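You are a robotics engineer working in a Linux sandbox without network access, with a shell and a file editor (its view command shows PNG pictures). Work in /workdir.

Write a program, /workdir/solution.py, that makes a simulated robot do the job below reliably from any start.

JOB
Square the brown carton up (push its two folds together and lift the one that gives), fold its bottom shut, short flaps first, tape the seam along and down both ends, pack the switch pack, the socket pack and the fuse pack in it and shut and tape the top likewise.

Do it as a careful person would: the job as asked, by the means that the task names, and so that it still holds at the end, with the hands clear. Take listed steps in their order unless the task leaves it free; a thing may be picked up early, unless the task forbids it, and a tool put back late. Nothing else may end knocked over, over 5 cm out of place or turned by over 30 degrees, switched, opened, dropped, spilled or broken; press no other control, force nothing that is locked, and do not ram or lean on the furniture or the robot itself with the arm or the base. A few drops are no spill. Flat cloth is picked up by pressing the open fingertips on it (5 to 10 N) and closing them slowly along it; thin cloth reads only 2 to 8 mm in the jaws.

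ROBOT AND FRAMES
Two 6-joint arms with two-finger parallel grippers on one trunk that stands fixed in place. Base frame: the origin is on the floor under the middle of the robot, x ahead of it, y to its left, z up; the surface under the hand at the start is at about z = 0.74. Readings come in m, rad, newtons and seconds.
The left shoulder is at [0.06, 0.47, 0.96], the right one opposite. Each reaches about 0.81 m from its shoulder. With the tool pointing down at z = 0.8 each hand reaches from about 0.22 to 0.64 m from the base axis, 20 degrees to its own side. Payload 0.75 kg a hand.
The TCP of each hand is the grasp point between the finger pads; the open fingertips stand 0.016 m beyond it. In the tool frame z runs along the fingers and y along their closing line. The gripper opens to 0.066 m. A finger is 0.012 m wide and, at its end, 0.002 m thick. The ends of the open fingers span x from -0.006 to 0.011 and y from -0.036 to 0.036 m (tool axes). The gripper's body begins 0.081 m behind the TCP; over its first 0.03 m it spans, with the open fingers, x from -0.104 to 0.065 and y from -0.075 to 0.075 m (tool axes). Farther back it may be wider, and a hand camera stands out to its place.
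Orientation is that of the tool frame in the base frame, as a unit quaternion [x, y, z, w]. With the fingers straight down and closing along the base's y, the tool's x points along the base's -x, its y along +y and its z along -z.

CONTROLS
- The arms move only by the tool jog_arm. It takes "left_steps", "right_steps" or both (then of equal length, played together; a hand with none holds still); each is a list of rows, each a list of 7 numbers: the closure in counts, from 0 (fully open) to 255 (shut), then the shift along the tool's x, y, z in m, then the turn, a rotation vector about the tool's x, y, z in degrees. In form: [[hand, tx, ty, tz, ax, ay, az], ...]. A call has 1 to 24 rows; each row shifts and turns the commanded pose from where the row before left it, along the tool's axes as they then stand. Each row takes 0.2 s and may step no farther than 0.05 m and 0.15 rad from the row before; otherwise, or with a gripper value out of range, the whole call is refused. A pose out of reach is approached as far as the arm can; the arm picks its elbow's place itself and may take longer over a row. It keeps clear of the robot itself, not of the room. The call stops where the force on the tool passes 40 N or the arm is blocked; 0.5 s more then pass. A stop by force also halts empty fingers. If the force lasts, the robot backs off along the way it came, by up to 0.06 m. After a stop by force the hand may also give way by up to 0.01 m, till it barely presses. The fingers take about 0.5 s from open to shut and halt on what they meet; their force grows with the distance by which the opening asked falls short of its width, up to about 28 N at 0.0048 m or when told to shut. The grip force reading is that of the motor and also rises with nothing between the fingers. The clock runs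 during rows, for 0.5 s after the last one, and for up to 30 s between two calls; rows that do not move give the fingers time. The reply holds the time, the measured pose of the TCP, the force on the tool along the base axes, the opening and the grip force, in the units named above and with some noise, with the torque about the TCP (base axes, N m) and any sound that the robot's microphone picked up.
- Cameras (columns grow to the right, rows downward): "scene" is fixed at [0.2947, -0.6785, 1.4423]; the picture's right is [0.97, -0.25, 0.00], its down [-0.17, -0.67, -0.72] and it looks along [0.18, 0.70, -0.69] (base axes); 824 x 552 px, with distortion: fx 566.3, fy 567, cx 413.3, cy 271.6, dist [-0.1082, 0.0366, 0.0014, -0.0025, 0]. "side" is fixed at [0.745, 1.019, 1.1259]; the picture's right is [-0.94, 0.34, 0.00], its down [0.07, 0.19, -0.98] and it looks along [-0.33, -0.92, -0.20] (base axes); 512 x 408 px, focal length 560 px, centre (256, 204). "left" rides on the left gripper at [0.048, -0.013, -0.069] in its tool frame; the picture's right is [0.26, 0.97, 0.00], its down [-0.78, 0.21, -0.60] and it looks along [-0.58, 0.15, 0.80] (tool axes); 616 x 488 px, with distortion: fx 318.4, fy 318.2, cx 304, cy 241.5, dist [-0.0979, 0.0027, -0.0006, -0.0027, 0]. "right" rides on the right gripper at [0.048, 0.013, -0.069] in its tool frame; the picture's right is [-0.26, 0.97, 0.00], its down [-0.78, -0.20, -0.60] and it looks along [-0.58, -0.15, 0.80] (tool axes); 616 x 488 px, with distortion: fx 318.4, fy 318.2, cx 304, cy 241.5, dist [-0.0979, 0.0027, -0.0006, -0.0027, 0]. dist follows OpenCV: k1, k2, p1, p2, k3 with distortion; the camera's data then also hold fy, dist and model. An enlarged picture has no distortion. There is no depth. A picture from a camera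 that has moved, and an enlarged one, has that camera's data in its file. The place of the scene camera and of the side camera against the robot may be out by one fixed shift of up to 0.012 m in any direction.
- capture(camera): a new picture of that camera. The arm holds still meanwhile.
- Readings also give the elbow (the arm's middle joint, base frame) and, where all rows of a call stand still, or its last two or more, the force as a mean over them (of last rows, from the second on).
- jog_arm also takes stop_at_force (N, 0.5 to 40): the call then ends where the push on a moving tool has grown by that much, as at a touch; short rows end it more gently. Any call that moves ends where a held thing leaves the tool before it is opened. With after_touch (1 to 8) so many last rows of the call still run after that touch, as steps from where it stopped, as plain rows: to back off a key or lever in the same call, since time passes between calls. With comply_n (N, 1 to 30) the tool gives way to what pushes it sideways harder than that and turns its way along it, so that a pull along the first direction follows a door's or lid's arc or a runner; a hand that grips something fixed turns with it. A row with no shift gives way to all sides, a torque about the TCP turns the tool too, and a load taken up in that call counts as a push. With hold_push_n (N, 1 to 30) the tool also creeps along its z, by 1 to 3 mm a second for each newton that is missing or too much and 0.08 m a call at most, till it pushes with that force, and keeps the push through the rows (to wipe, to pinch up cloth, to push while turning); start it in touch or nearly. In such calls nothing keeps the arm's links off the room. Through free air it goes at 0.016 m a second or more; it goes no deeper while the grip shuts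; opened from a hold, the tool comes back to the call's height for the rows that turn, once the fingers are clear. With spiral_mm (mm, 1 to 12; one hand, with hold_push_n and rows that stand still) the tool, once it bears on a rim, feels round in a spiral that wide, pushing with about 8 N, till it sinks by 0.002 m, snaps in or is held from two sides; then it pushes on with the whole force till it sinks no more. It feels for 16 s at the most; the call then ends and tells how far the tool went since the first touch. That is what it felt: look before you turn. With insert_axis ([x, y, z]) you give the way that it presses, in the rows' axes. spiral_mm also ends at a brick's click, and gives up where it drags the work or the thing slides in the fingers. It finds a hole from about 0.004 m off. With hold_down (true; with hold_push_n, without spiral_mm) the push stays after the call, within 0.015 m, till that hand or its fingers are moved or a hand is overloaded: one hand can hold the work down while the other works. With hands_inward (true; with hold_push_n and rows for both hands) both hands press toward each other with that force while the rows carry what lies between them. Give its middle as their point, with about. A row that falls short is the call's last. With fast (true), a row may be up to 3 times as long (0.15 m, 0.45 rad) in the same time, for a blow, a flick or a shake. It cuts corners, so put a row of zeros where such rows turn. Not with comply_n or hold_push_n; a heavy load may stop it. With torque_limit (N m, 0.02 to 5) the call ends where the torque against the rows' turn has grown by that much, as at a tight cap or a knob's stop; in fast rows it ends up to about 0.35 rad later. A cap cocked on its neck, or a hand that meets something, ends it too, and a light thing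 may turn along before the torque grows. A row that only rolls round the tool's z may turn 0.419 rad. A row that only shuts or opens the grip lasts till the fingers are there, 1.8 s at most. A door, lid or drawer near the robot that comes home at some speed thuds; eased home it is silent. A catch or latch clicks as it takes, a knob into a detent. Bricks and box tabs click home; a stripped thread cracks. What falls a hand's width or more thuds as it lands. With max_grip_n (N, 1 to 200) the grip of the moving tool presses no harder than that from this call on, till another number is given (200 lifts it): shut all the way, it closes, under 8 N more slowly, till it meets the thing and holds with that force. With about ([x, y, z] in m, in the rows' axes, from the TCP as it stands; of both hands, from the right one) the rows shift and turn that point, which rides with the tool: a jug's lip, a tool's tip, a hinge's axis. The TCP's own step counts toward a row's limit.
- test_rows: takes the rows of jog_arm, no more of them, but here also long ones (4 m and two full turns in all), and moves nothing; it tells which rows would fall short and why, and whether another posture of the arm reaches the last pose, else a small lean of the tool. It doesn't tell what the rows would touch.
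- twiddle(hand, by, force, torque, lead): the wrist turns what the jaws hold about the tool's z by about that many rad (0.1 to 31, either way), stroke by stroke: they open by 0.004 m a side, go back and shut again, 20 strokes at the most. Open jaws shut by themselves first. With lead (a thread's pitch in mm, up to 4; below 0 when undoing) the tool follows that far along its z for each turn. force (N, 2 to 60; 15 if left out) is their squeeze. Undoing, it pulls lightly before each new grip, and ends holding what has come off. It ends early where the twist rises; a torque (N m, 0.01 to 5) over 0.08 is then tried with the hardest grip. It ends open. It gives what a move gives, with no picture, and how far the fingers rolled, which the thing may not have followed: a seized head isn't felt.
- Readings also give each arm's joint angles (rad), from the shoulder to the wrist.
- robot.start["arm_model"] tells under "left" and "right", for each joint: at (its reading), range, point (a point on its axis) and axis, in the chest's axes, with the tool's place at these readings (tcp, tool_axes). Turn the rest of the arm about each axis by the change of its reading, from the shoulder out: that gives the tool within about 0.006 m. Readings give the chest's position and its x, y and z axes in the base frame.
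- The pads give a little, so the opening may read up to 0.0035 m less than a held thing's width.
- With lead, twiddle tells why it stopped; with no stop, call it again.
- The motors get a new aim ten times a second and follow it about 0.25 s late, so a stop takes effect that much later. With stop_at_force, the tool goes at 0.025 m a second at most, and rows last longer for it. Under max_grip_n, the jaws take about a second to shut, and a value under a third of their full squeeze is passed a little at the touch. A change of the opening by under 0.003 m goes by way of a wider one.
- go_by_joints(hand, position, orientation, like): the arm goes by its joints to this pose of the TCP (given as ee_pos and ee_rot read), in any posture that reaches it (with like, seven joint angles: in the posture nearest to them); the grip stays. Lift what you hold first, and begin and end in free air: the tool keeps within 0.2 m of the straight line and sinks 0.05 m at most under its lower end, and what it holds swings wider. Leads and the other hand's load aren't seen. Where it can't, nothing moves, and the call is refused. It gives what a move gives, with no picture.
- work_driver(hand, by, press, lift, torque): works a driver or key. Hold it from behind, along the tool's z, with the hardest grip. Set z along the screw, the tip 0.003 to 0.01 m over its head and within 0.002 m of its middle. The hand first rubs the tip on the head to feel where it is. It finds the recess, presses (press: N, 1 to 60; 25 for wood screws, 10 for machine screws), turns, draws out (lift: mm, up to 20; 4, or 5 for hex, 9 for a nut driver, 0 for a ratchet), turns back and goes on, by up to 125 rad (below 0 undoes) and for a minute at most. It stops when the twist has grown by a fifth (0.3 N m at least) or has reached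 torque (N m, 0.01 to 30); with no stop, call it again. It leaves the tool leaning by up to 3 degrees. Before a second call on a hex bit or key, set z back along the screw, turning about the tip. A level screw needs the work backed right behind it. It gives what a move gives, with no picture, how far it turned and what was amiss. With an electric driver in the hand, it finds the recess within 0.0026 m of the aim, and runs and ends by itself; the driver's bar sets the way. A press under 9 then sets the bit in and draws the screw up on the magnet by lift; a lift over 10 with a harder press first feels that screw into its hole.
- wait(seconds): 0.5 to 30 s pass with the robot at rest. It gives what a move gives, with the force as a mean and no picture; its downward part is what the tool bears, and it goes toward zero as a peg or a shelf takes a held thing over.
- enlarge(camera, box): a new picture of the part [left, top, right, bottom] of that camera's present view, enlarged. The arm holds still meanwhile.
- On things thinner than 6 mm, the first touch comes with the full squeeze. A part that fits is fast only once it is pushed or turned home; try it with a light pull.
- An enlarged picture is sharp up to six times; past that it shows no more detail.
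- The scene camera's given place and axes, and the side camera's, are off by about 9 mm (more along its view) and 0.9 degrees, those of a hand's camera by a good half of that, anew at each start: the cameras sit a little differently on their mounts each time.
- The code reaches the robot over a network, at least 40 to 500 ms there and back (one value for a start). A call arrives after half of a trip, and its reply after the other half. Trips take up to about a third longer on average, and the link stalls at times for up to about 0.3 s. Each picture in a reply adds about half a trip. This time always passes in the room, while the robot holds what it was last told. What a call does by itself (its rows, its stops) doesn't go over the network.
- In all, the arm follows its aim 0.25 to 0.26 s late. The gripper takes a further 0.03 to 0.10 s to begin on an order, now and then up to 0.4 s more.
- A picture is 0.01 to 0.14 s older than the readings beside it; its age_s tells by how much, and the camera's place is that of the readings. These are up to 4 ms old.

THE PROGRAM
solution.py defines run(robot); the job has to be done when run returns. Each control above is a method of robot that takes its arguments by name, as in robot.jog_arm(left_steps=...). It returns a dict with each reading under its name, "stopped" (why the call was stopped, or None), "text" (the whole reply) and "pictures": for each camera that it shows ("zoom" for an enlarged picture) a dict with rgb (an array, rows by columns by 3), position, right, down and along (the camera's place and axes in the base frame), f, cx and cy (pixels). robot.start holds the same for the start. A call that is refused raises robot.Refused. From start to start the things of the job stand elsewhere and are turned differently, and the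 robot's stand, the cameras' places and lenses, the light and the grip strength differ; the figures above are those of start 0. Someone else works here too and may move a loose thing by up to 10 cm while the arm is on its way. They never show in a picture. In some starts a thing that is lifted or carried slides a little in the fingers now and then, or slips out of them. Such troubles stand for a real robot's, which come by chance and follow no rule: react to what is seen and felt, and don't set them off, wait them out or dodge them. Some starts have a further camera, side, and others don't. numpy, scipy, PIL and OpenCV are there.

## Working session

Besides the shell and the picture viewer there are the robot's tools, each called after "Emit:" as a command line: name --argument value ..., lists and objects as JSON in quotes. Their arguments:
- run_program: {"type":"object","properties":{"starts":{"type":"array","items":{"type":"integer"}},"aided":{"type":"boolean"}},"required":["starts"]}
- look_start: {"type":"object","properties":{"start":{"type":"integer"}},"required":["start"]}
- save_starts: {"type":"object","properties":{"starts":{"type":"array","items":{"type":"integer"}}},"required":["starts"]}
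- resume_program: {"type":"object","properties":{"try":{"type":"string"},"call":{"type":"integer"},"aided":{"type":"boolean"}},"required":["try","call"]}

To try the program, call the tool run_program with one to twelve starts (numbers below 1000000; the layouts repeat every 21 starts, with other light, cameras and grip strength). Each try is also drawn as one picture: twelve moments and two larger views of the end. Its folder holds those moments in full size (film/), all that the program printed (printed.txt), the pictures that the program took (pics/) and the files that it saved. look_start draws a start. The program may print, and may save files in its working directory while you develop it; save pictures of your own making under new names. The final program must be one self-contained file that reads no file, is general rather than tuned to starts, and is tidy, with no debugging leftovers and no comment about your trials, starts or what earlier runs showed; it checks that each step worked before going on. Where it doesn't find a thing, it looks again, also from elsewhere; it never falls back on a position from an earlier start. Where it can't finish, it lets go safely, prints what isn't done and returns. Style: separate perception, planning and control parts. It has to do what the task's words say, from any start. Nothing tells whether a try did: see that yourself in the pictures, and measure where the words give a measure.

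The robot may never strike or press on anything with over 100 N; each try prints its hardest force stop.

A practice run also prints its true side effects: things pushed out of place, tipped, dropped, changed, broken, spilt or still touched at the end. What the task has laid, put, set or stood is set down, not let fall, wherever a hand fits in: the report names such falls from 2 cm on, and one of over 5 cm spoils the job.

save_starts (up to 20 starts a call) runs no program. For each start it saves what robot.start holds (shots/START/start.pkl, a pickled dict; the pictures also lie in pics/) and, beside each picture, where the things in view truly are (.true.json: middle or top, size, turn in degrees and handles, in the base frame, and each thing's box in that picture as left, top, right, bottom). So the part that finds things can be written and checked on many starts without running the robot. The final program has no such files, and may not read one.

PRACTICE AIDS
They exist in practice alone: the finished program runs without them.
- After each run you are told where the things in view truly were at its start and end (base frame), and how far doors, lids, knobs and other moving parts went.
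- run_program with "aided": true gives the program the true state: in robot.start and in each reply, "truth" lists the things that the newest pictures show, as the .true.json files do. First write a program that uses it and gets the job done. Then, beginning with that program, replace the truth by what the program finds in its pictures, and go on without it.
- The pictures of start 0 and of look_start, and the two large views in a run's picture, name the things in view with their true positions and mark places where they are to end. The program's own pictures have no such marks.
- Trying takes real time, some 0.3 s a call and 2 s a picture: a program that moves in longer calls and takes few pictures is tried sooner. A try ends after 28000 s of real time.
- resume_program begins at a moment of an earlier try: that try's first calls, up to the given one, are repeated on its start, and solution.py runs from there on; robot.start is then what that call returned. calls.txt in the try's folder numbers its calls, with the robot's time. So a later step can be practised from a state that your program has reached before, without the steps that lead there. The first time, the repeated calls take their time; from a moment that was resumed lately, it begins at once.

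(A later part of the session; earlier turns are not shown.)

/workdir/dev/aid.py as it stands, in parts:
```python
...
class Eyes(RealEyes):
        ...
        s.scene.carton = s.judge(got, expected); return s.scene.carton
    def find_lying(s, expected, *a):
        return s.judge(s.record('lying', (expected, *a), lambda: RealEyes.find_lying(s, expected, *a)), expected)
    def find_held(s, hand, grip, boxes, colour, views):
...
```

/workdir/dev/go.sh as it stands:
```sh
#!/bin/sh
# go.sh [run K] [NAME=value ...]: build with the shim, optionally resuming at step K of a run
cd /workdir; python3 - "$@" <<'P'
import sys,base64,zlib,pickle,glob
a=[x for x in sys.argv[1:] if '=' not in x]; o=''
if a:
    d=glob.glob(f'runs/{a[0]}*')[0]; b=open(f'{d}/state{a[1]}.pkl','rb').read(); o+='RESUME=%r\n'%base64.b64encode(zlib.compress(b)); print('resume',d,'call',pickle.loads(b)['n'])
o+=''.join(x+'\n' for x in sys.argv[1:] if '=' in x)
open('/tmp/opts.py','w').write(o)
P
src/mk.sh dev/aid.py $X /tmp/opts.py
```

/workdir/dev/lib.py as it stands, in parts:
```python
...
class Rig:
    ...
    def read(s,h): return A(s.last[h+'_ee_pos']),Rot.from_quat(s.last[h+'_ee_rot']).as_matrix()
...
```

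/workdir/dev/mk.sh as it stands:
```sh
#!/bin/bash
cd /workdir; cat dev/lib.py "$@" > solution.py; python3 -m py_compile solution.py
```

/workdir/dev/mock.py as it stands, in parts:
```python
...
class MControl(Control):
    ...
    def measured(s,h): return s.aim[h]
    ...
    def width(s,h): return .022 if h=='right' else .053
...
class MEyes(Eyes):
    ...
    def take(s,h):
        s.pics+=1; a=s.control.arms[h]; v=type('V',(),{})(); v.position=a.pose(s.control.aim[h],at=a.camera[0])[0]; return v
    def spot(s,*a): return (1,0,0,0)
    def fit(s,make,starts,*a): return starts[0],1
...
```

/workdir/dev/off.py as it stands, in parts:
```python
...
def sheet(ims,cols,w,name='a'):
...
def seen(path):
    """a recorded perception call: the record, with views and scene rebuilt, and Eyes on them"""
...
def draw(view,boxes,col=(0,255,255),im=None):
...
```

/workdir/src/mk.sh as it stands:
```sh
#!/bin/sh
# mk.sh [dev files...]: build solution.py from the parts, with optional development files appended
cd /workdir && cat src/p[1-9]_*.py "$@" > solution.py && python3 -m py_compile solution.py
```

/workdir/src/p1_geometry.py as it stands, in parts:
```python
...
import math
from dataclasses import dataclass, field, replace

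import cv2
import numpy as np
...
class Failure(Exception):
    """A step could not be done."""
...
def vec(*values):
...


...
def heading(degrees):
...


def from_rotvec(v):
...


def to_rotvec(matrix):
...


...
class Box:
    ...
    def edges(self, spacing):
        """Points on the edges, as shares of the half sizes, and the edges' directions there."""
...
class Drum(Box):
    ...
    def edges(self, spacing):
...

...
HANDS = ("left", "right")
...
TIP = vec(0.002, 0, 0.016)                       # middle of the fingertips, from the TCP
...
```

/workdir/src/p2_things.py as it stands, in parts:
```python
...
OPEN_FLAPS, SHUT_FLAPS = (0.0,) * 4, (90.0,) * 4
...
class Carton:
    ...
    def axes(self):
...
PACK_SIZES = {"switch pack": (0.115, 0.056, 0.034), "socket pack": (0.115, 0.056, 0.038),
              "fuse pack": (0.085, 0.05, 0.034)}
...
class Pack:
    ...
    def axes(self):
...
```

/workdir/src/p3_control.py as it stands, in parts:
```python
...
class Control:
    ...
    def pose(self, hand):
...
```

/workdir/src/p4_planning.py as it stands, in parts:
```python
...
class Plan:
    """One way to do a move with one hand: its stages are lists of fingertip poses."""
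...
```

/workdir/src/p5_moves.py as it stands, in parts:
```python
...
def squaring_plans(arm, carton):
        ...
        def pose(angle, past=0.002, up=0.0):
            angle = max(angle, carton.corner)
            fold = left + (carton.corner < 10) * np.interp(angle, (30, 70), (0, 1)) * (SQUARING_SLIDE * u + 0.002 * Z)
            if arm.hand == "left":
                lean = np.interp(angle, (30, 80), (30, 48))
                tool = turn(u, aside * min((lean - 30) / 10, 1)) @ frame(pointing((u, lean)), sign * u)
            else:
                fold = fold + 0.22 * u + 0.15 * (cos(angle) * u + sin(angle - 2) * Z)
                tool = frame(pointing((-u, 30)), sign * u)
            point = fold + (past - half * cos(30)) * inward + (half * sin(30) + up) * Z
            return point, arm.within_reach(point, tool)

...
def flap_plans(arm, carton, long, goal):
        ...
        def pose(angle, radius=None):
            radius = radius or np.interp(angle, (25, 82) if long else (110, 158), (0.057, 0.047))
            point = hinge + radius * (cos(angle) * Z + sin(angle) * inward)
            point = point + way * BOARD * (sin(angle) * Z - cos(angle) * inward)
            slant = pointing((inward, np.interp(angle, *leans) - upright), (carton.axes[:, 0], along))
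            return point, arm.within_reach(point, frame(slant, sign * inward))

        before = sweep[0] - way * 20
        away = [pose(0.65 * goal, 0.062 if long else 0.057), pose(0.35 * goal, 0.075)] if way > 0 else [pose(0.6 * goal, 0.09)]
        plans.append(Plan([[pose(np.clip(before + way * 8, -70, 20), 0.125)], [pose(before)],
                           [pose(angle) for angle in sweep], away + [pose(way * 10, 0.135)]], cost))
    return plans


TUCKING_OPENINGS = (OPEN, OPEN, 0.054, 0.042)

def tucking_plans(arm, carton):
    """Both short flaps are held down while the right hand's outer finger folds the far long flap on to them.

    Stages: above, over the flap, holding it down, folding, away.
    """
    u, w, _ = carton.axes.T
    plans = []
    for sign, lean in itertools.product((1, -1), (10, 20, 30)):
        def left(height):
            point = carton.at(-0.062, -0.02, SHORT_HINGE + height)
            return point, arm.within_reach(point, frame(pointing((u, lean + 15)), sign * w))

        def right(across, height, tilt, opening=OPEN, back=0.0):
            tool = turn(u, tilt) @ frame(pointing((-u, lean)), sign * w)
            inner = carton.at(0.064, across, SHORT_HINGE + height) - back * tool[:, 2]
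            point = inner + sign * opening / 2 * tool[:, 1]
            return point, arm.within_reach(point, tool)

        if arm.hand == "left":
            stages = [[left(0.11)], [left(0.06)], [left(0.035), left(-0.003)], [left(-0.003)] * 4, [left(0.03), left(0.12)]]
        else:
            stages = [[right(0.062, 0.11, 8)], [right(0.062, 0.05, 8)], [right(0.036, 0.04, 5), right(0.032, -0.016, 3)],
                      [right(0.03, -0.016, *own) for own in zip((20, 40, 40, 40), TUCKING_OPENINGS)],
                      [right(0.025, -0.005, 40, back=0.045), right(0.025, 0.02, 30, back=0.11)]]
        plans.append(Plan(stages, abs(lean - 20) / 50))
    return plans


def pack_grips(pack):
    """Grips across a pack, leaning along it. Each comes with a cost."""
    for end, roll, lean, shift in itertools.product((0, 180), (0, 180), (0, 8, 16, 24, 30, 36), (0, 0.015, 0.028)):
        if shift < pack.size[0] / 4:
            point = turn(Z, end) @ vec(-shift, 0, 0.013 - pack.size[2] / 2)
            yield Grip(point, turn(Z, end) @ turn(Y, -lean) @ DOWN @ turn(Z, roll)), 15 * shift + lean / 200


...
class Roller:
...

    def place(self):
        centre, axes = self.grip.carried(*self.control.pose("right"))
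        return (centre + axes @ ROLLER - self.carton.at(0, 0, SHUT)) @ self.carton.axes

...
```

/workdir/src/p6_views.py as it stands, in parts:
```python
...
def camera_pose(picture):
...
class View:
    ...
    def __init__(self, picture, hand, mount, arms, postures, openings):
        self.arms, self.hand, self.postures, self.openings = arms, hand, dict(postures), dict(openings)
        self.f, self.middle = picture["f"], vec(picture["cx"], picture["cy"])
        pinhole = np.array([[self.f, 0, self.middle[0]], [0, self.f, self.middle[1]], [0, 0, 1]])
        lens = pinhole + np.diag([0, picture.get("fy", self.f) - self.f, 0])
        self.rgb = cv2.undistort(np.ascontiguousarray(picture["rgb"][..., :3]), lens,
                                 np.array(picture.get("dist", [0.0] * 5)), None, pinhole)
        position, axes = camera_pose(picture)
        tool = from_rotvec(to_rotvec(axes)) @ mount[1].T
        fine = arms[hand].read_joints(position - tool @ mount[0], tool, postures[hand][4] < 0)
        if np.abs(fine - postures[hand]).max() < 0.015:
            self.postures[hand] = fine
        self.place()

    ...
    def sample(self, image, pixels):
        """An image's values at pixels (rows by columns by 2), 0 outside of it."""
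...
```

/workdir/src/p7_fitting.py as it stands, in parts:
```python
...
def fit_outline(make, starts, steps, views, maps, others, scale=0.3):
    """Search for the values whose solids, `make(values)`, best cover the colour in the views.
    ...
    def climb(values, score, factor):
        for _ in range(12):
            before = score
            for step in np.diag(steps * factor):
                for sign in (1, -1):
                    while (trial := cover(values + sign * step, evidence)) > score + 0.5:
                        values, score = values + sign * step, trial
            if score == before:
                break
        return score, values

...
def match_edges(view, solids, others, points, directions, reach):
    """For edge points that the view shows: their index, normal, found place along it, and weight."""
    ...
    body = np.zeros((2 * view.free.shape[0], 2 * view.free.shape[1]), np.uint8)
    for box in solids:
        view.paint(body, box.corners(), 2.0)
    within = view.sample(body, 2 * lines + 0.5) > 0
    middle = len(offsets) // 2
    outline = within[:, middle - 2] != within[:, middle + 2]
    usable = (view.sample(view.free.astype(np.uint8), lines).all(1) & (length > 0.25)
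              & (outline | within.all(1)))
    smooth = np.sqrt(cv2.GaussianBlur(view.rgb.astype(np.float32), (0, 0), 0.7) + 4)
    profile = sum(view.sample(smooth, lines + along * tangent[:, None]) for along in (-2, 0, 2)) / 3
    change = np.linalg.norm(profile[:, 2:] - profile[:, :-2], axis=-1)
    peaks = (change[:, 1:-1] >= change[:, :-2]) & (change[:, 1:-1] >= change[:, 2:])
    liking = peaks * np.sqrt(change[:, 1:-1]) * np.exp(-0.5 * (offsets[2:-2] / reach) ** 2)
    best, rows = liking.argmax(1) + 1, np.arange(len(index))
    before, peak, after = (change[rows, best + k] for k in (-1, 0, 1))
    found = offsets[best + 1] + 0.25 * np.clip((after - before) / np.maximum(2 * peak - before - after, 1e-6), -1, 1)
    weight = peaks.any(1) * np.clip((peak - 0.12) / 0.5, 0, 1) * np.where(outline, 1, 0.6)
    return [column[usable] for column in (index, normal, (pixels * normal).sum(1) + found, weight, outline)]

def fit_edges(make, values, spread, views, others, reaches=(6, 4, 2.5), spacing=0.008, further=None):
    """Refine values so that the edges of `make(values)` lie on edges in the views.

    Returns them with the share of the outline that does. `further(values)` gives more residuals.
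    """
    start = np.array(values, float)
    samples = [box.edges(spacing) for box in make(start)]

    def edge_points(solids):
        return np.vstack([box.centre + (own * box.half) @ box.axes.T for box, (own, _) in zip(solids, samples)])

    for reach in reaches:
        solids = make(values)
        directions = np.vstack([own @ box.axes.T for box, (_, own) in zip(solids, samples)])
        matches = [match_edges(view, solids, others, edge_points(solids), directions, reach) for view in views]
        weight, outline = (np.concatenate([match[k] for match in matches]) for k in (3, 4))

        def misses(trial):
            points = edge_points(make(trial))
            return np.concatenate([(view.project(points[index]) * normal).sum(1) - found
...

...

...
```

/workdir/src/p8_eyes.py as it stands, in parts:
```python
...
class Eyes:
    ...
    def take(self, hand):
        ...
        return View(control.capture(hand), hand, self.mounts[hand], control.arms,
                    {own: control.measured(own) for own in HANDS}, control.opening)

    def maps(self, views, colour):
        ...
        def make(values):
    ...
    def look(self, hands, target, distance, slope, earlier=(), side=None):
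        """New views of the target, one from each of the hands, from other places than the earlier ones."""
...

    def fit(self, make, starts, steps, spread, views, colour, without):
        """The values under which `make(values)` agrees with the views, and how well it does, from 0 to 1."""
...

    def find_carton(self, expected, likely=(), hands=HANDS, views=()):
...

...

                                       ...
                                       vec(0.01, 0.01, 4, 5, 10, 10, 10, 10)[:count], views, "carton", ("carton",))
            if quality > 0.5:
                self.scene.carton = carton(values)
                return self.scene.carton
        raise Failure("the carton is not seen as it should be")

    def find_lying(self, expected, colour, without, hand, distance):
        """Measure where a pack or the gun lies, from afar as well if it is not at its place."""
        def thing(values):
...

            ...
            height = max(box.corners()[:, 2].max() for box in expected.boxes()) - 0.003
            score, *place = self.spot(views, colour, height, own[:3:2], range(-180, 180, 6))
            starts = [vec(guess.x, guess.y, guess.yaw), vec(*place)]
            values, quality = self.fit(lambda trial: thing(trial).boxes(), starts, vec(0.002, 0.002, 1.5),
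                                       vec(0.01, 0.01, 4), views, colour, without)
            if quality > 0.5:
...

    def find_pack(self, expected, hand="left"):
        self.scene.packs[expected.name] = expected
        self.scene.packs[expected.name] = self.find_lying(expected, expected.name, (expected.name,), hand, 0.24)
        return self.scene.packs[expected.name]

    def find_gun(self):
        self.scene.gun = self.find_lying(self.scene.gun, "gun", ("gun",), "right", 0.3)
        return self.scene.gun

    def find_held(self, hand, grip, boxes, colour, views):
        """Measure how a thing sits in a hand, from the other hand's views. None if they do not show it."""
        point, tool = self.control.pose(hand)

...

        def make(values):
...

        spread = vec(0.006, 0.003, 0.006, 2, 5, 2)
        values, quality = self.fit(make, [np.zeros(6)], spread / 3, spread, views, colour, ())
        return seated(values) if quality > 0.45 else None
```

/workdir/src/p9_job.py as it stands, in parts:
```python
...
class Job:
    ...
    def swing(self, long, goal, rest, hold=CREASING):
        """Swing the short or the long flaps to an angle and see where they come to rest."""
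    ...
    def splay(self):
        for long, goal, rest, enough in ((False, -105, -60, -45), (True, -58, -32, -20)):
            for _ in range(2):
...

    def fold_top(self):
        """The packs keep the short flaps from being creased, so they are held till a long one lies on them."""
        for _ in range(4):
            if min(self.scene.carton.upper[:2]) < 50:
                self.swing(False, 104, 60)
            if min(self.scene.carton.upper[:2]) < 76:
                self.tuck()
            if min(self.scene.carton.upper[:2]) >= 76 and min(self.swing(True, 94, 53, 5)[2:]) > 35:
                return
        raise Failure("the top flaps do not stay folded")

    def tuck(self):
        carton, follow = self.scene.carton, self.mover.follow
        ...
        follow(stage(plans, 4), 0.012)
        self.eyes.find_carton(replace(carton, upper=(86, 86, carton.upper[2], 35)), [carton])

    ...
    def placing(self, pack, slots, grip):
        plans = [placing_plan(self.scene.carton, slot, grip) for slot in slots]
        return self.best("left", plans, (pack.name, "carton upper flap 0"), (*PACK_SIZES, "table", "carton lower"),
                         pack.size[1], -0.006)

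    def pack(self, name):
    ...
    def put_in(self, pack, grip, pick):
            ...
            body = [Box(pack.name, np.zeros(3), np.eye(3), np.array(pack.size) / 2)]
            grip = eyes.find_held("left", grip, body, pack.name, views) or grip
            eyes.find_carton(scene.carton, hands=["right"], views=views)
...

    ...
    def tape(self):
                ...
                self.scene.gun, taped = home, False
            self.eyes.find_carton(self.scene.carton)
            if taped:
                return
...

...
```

View /workdir/v/a.png

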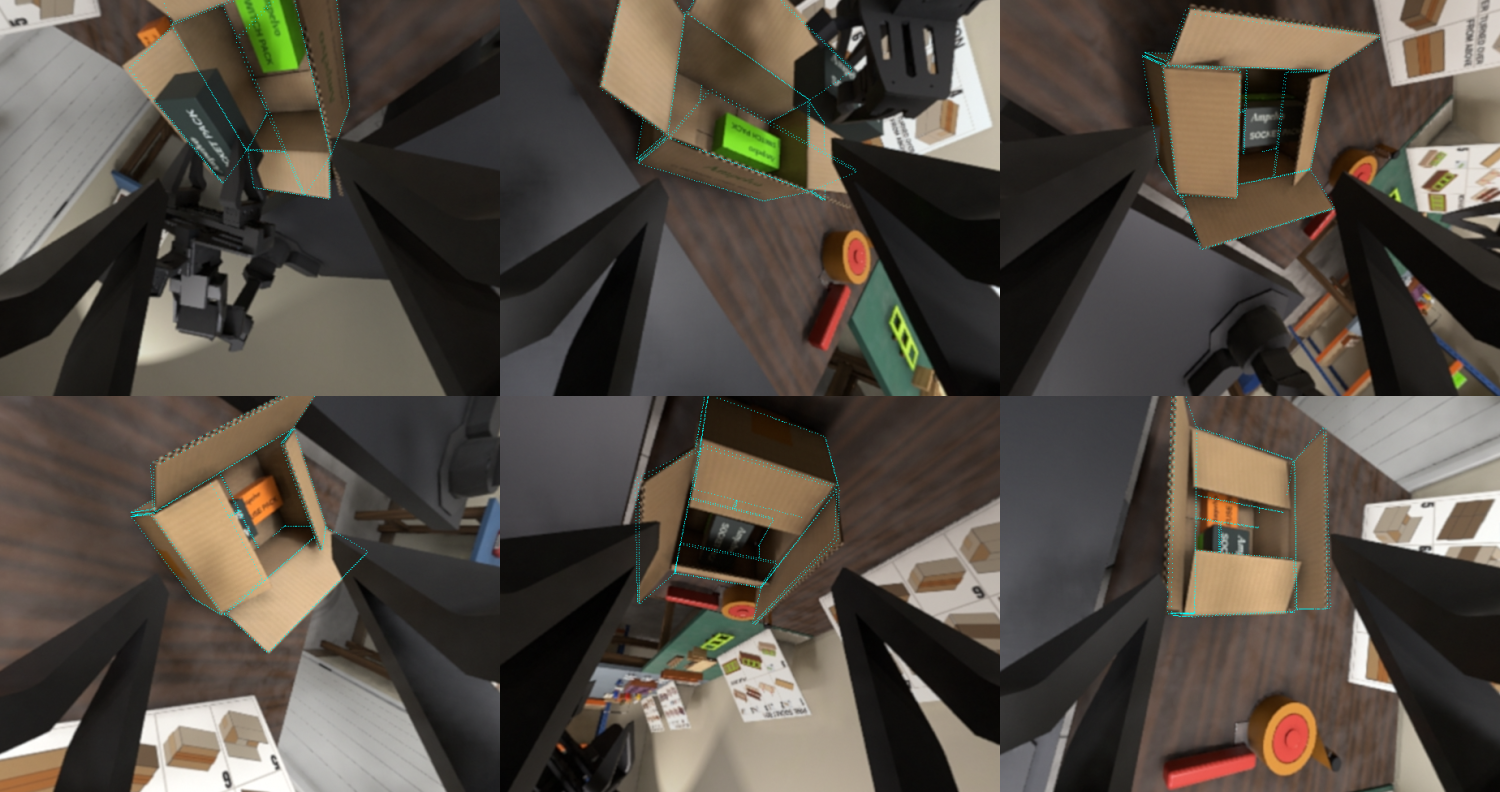

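```bash
cd /workdir && cat > dev/ed.py <<'E'
def sub(f,a,b):
    import glob
    f=glob.glob(f'/workdir/src/{f}_*.py')[0] if len(f)==2 else f
    s=open(f).read(); assert s.count(a)==1,(f,s.count(a),a); open(f,'w').write(s.replace(a,b))
def between(f,a,b,new):
    import glob
    f=glob.glob(f'/workdir/src/{f}_*.py')[0] if len(f)==2 else f
    s=open(f).read(); i=s.index(a); j=s.index(b,i+1) if b else len(s); open(f,'w').write(s[:i]+new+s[j:])
E
python3 - <<'E'
exec(open('/workdir/dev/ed.py').read())
# perception
sub('p6','''        position, axes = camera_pose(picture)
        tool = from_rotvec(to_rotvec(axes)) @ mount[1].T''','''        position, axes = camera_pose(picture)
        tool = from_rotvec(to_rotvec(axes)) @ mount[1].T''')
sub('p6','''    def place(self):
''','''    @cached_property
    def smooth(self):
        """The picture with even grain in light and shade."""
        return np.sqrt(cv2.GaussianBlur(self.rgb.astype(np.float32), (0, 0), 0.7) + 4)

    def place(self):
''')
sub('p1','from dataclasses import dataclass, field, replace\n','from dataclasses import dataclass, field, replace\nfrom functools import cached_property\n')
sub('p7','''    smooth = np.sqrt(cv2.GaussianBlur(view.rgb.astype(np.float32), (0, 0), 0.7) + 4)
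    profile = sum(view.sample(smooth,''','''    profile = sum(view.sample(view.smooth,''')
sub('p7','''def fit_edges(''','''def edge_evidence(box, solids, others, views):
    """How much more of a box's edges, as far as the solids leave them in sight, is seen than is missed."""
    points, directions = box.edges(0.008)
    points, directions = box.centre + (points * box.half) @ box.axes.T, directions @ box.axes.T
    return sum((match_edges(view, solids, others, points, directions, 1.5)[3] - 0.2).sum() for view in views)


def fit_edges(''')
sub('p7','> score + 0.5:','> score + 2:')
between('p8','    def fit(self, make','    def find_lying','''    def obstacles(self, without):
        """What may hide the thing of that name."""
        boxes = self.scene.boxes(without=(without, "leaflet", "beyond"))
        for hand, arm in self.control.arms.items():
            point, tool = self.control.pose(hand)
            boxes += [Box(hand, point + tool @ (ball[:3] - TIP), tool, np.full(3, ball[3]))
                      for ball in arm.held if hand != without]
        return boxes

    def fit(self, make, starts, steps, spread, views, colour, name):
        """The values under which `make(values)` agrees with the views, and how well it does, from 0 to 1."""
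        others = self.obstacles(name)
        values, cover = fit_outline(make, starts, steps, views, self.maps(views, colour), others)
        values, support = fit_edges(make, values, spread, views, others)
        return values, min(cover, support)

    def short_flap(self, carton, side, expected, views):
        """The carton with a short flap that leans into it, where its outline tells nothing, set by its edges."""
        def evidence(trial):
            solids = trial.boxes()
            flap = next(box for box in solids if box.name == f"carton upper flap {side}")
            return edge_evidence(flap, solids, others, views) - 0.1 * abs(trial.upper[side] - expected)

        others, flaps = self.obstacles("carton"), carton.upper
        return max((replace(carton, upper=(*flaps[:side], angle, *flaps[side + 1:])) for angle in range(15, 100, 3)),
                   key=evidence)

    def find_carton(self, expected, likely=(), hands=HANDS, views=()):
        """Measure the carton's place, corner and upper flaps. It may also be as one of the `likely` ones."""
        count = 4 if expected.lying or expected.upper == SHUT_FLAPS else 8

        def carton(values):
            upper = expected.upper if count == 4 else np.minimum(values[4:], 89)
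            upper = (87, 87, *upper[2:]) if count == 8 and min(upper[2:]) > 25 else tuple(upper)
            return replace(expected, x=values[0], y=values[1], yaw=values[2], upper=upper,
                           corner=float(np.clip(values[3], 2, 140)))

        self.scene.carton, views = expected, list(views)
        for attempt in range(3):
            while len(views) < 2 * (attempt + 1):
                views += self.look(hands, expected.centre + 0.03 * Z, 0.37 + 0.03 * attempt, 50, views)
            starts = [vec(own.x, own.y, own.yaw, own.corner, *own.upper)[:count] for own in (expected, *likely)]
            if attempt:
                starts += [starts[0] + np.r_[0.07 * heading(way)[:2], [0] * (count - 2)] for way in range(0, 360, 60)]
            values, quality = self.fit(lambda trial: carton(trial).boxes(), starts,
                                       vec(0.003, 0.003, 1.5, 2, 4, 4, 4, 4)[:count],
                                       vec(0.01, 0.01, 4, 5, 10, 10, 10, 10)[:count], views, "carton", "carton")
            if quality > 0.5:
                found = carton(values)
                for side in (0, 1):
                    if found.upper[side] > 20 and min(found.upper[2:]) <= 25:
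                        found = self.short_flap(found, side, expected.upper[side], views)
                self.scene.carton = found
                return found
        raise Failure("the carton is not seen as it should be")

''')
sub('p8','def find_lying(self, expected, colour, without, hand, distance):','def find_lying(self, expected, name, hand, distance):')
sub('p8','score, *place = self.spot(views, colour, height','score, *place = self.spot(views, name, height')
sub('p8','vec(0.01, 0.01, 4), views, colour, without)','vec(0.01, 0.01, 4), views, name, name)')
sub('p8','''            if quality > 0.5:
                return thing(values)
            guess = thing(place) if score > 0.25 else expected
        raise Failure(f"the {without[0]} is not found")''','''            if quality > (0.5 if attempt or name == "gun" else 0.85):
                return thing(values)
            guess = thing(values) if quality > 0.5 else thing(place) if score > 0.25 else expected
        raise Failure(f"the {name} is not found")''')
sub('p8','expected.name, (expected.name,), hand, 0.24)','expected.name, hand, 0.24)')
sub('p8','"gun", ("gun",), "right", 0.3)','"gun", "right", 0.3)')
sub('p8','spread / 3, spread, views, colour, ())','spread / 3, spread, views, colour, hand)')
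sub('p8','''{own: control.measured(own) for own in HANDS}, control.opening)''','''{own: control.measured(own) for own in HANDS}, {own: control.width(own) for own in HANDS})''')
sub('p8','"""Measure how a thing sits in a hand, from the other hand\'s views. None if they do not show it."""','"""Measure how a thing sits in a hand. None if the views do not show it."""')
# packing
sub('p9','(pack.name, "carton upper flap 0"), (*PACK_SIZES, "table", "carton lower"),\n                         pack.size[1], -0.006)','(pack.name,), (*PACK_SIZES, "table", "carton lower"), pack.size[1], -0.008)')
sub('p5','''(0, 0.015, 0.028)):
        if shift < pack.size[0] / 4:''','''(0, 0.012, 0.022, 0.03)):
        if shift < pack.size[0] / 3.5:''')
sub('p9','grip = eyes.find_held("left", grip, body, pack.name, views) or grip','grip = eyes.find_held("left", grip, body, pack.name, [*views, eyes.take("left")]) or grip')
# flaps
sub('p9','(True, -58, -32, -20)','(True, -34, -18, -11)')
sub('p5','''        away = [pose(0.65 * goal, 0.062 if long else 0.057), pose(0.35 * goal, 0.075)] if way > 0 else [pose(0.6 * goal, 0.09)]
''','''        away = [pose(0.65 * goal, 0.062 if long else 0.057), pose(0.35 * goal, 0.075 if way > 0 else 0.062)]
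''')
between('p9','    def fold_top','    def tuck','''    def fold_top(self):
        """The packs keep the short flaps from being creased, so they are held till a long one lies on them."""
        for _ in range(4):
            if min(self.scene.carton.upper[:2]) < 45:
                self.swing(False, 104, 60)
            if self.scene.carton.upper[3] < 12:
                self.tuck()
            if self.scene.carton.upper[3] >= 12 and min(self.swing(True, 94, 53, 5)[2:]) > 35:
                return
        raise Failure("the top flaps do not stay folded")

''')
sub('p9','carton.upper[2], 35)), [carton])','carton.upper[2], 24)), [carton])')
between('p5','''        if arm.hand == "left":
            stages = [[left(0.11)]''','        plans.append(Plan(stages, abs(lean - 20)','''        if arm.hand == "left":
            stages = [[left(0.11)], [left(0.06)], [left(0.035), left(-0.003)], [left(-0.003)] * 4,
                      [left(-0.003), left(0.03), left(0.12)]]
        else:
            stages = [[right(0.056, 0.11, 8)], [right(0.056, 0.05, 8)], [right(0.032, 0.04, 5), right(0.026, -0.014, 3)],
                      [right(0.023, -0.014, *own) for own in zip((20, 40, 40, 40), TUCKING_OPENINGS)],
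                      [right(0.03, -0.012, 22), right(0.034, -0.012, 22, back=0.04), right(0.036, 0, 22, back=0.115)]]
''')
E
OMP_NUM_THREADS=1 python3 dev/ev.py 063 064 065 066 | cut -c1-170; OMP_NUM_THREADS=1 python3 dev/mock.py 19 16| tail -14
```

```text
065_start16/see329 q[0.72] (3 -0) -0.4 c0 (-3 -3 -1 -1) true (90 90 90 90) exp (90 90 90 90)
065_start16/see477 q[0.6] (3 -0) -0.2 c-0 (-0 -0 -0 -0) true (90 90 90 90) exp (90 90 90 90)
065_start16/see566 q[0.73] (4 -1) -0.3 c-0 (-3 -3 -1 -1) true (90 90 90 90) exp (90 90 90 90)
066_start16/see332 q[0.69] (0 0) 0.2 c-1 (-1 -3 1 9) true (-60 -61 -26 -34) exp (-62 -62 -25 -34)
066_start16/see352 q[0.78] (0 1) 0.4 c-0 (1 -9 20 15) true (-60 -61 -26 -34) exp (-60 -61 -26 -34)
066_start16/see439 q[0.64] (3 -0) 0.7 c-0 (2 4 -12 5) true (85 62 -26 6) exp (86 86 -26 35)
066_start16/see453 q[0.5]
== layout 19
    slide right [ 0.63  -0.096  0.778] -> [0.525 0.069 0.778] op 0.066
    slide right [ 0.365 -0.124  0.752] -> [ 0.357 -0.124  0.752] op 0.066
    l room -0.005 margin 0.48 cost 0.00 r room -0.005 margin 0.30 cost 0.00 swingTraceback (most recent call last):
  File "/workdir/dev/mock.py", line 71, in <module>
    t=time.time(); f()
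                   ~^^
  File "prog", line 2158, in fold_bottom
  File "prog", line 2154, in swing
  File "prog", line 1866, in find_carton
  File "prog", line 1839, in short_flap
  File "prog", line 1836, in evidence
  File "prog", line 1654, in edge_evidence
  File "prog", line 1654, in <genexpr>
  File "prog", line 1622, in match_edges
AttributeError: 'V' object has no attribute 'project'
```

```bash
cd /workdir && cat > dev/h4.py <<'E'
exec(open('/workdir/dev/off.py').read())
ims=[]
for f in sys.argv[1:]:
    d=seen(glob.glob('/workdir/runs/'+f+'_carton.pkl')[0]); e=d['eyes']; ex,lk=d['args']
    def nolook(*a,**k): raise Failure
    e.look=nolook; fit=e.fit; R=[]
    def g(make,*a): r=fit(make,*a); R.append(make(r[0])); print(r); return r
    e.fit=g
    try: e.find_carton(ex,lk,views=d['views'])
    except Failure: pass
    for v,m in zip(d['views'],e.maps(d['views'],'carton')):
        ims+=[draw(v,R[-1],im=np.uint8(255*(v.rgb/255)**.7)),np.uint8(255*m*(.4+.6*v.free))]
sheet(ims,4,400)
E
OMP_NUM_THREADS=1 python3 dev/h4.py 066_start16/see453 066_start16/see439 065_start16/see566
```

```text
(array([  0.315,  -0.172, -81.182,  93.216,  88.185,  63.759, -32.754,  12.847]), np.float64(0.49635036496350365))
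(array([  0.326,  -0.158, -72.089,  92.081,  86.765,  87.764, -38.338,  10.793]), np.float64(0.6446886446886447))
(array([  0.393,  -0.089, -38.857,  87.344,  90.2  ,  90.4  ,  90.3  ,  90.3  ]), 0.7302745445395817)
```

View /workdir/v/a.png

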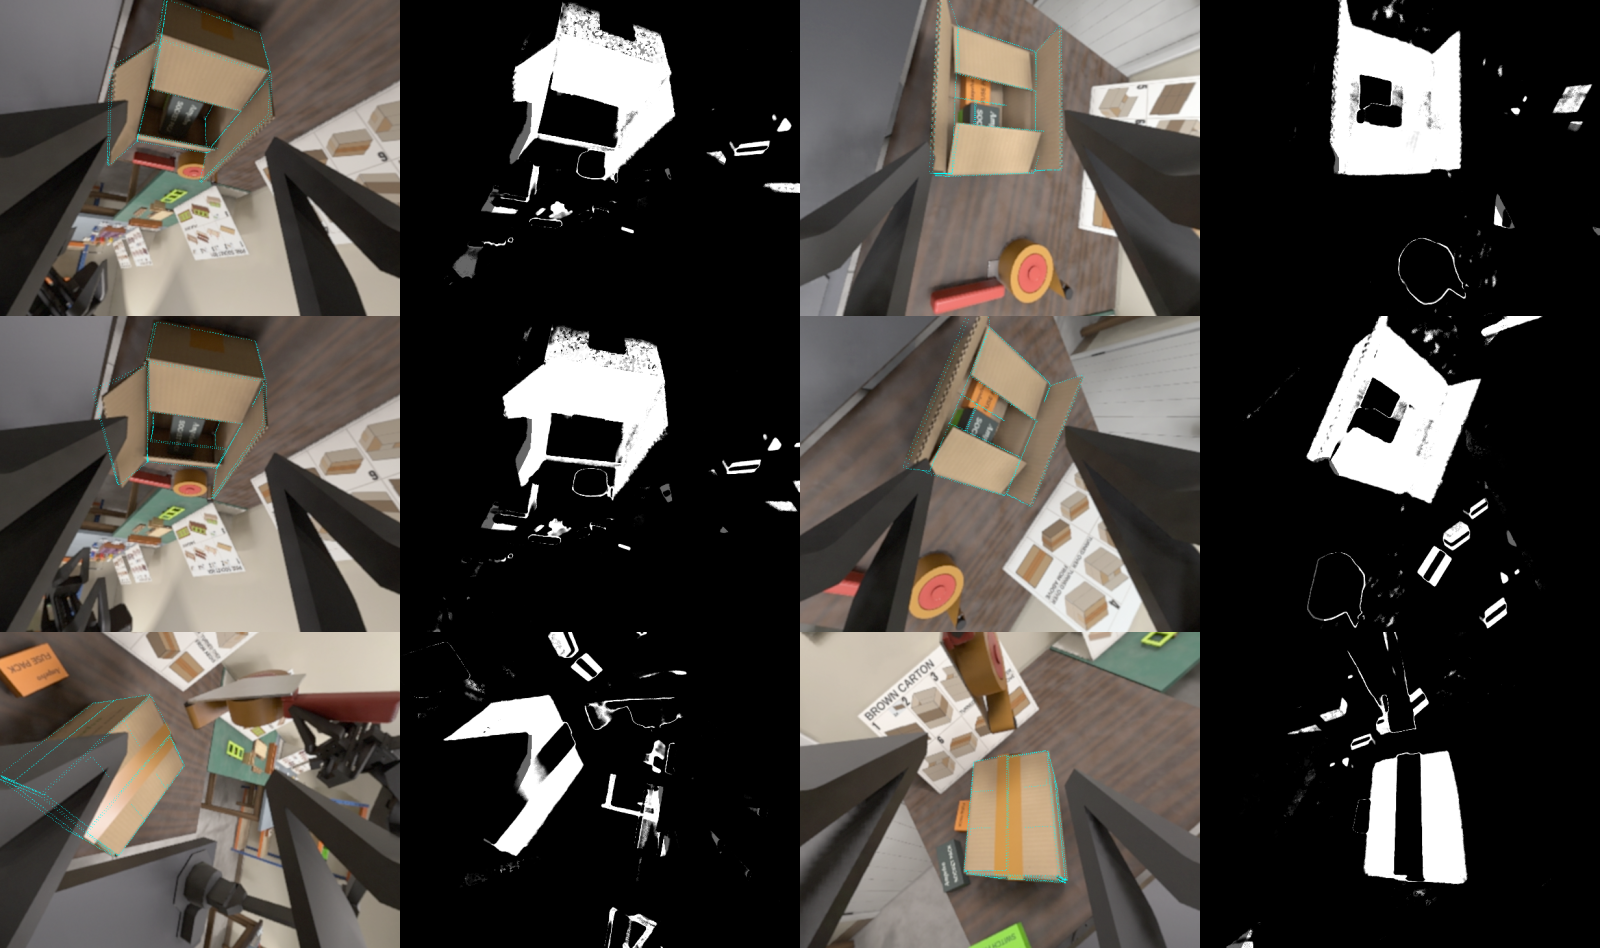

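```bash
cd /workdir && python3 - <<'E'
exec(open('/workdir/dev/ed.py').read())
sub('p8','''        values, support = fit_edges(make, values, spread, views, others)
        return values''','''        values, support = max((fit_edges(make, values, spread, views, others, reaches)
                               for reaches in ((6, 4, 2.5), (14, 10, 6, 4, 2.5))), key=lambda result: result[1])
        return values''')
sub('p7','views, others, reaches=(6, 4, 2.5), spacing','views, others, reaches, spacing')
sub('p8','''"""Measure the carton's place, corner and upper flaps. It may also be as one of the `likely` ones."""
        count = 4 if expected.lying or expected.upper == SHUT_FLAPS else 8''','''"""Measure the carton's place and corner, and its upper flaps if other `likely` states are given."""
        count = 8 if likely and not expected.lying else 4''')
sub('p8','if found.upper[side] > 20 and','if count == 8 and found.upper[side] > 20 and')
sub('p9','''            self.eyes.find_carton(self.scene.carton)
            if taped:''','''            carton = self.eyes.find_carton(self.scene.carton, [replace(self.scene.carton, upper=(87, 87, 52, 52))])
            if taped and min(carton.upper[2:]) > 70:
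                self.scene.carton = replace(carton, upper=SHUT_FLAPS)''')
sub('dev/mock.py','    def spot(s,*a)','    def short_flap(s,c,*a): return c\n    def spot(s,*a)')
E
OMP_NUM_THREADS=1 python3 dev/ev.py 063 064 065 066 | cut -c1-170; OMP_NUM_THREADS=1 python3 dev/mock.py 19 16| tail -14; dev/go.sh 066_start16 6; grep -c . runs/066_start16/calls.txt; tail -2 runs/066_start16/calls.txt; tail -3 runs/066_start16/log.txt | cut -c1-80;  sed -n 278,286p runs/066_start16/calls.txt; grep -E "^28[2-5] " runs/066_start16/log.txt | cut -c1-60
```

```text
065_start16/see329 q[0.72] (3 -0) -0.4 c0 (-3 -3 -1 -1) true (90 90 90 90) exp (90 90 90 90)
065_start16/see477 q[0.61] (3 -0) -0.2 c-0 (-3 -3 -1 -1) true (90 90 90 90) exp (90 90 90 90)
065_start16/see566 q[0.73] (4 -1) -0.3 c-0 (-3 -3 -1 -1) true (90 90 90 90) exp (90 90 90 90)
066_start16/see439 q[0.67] (-0 -1) 0.1 c1 (2 1 -10 2) true (85 62 -26 6) exp (86 86 -26 35)
066_start16/see453 q[0.5]
ok 14s calls 329 pics 48 robot 809s
== layout 16
    slide right [ 0.602 -0.17   0.778] -> [0.542 0.01  0.778] op 0.066
    slide left [0.392 0.076 0.778] -> [0.437 0.151 0.778] op 0.066
    slide left [0.241 0.068 0.774] -> [0.406 0.083 0.774] op 0.066
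    slide left [0.406 0.083 0.774] -> [0.271 0.158 0.774] op 0.066
    slide right [ 0.31  -0.168  0.752] -> [ 0.334 -0.108  0.752] op 0.066
    l room -0.005 margin 0.48 cost 0.00 r room -0.005 margin 0.30 cost 0.00 swing
    l room -0.003 margin 0.20 cost 0.42 r room 0.037 margin 0.19 cost 0.43 carry
    l room -0.003 margin 0.20 cost 0.42 r room 0.039 margin 0.25 cost 0.49 carry
    l room -0.002 margin 0.21 put_in
    slide left [0.542 0.01  0.778] -> [0.542 0.13  0.778] op 0.032
    l room -0.005 margin 0.02 put_in
ok 17s calls 358 pics 53 robot 871s
resume runs/066_start16 call 284
455
454 1161.6 s jog_arm
455 1164.1 s jog_arm
end @453 (315 -170 792) y-80 h90 u-0 c92 (85 62 -26 6)
454 t1162 jog_ withdraw:2366 L14(473 360 1192) F(6 -3 6) w66 | (315 -170 792) y-
455 t1164 jog_ withdraw:2366 R8(441 -287 1211) F(-4 -2 -3) w66 | (315 -170 792) 
278 735.2 s jog_arm
279 737.0 s jog_arm
280 739.2 s jog_arm
281 743.2 s jog_arm
282 745.8 s jog_arm
283 746.0 s capture
284 746.5 s capture
285 752.5 s jog_arm
286 757.3 s jog_arm
282 t746 jog_ look:1796<find_carton R8(501 -223 1027) F(0 -0
283 t0 capt take:1711<take
284 t0 capt take:1711<take
284 see carton n2 q[0.79] 1s err (-0 1) -0.6 c-1 (2 3 2 2) 
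285 t752 jog_ begin:1932<swing L23(320 -38 963) F(-6 11 -2) 
```

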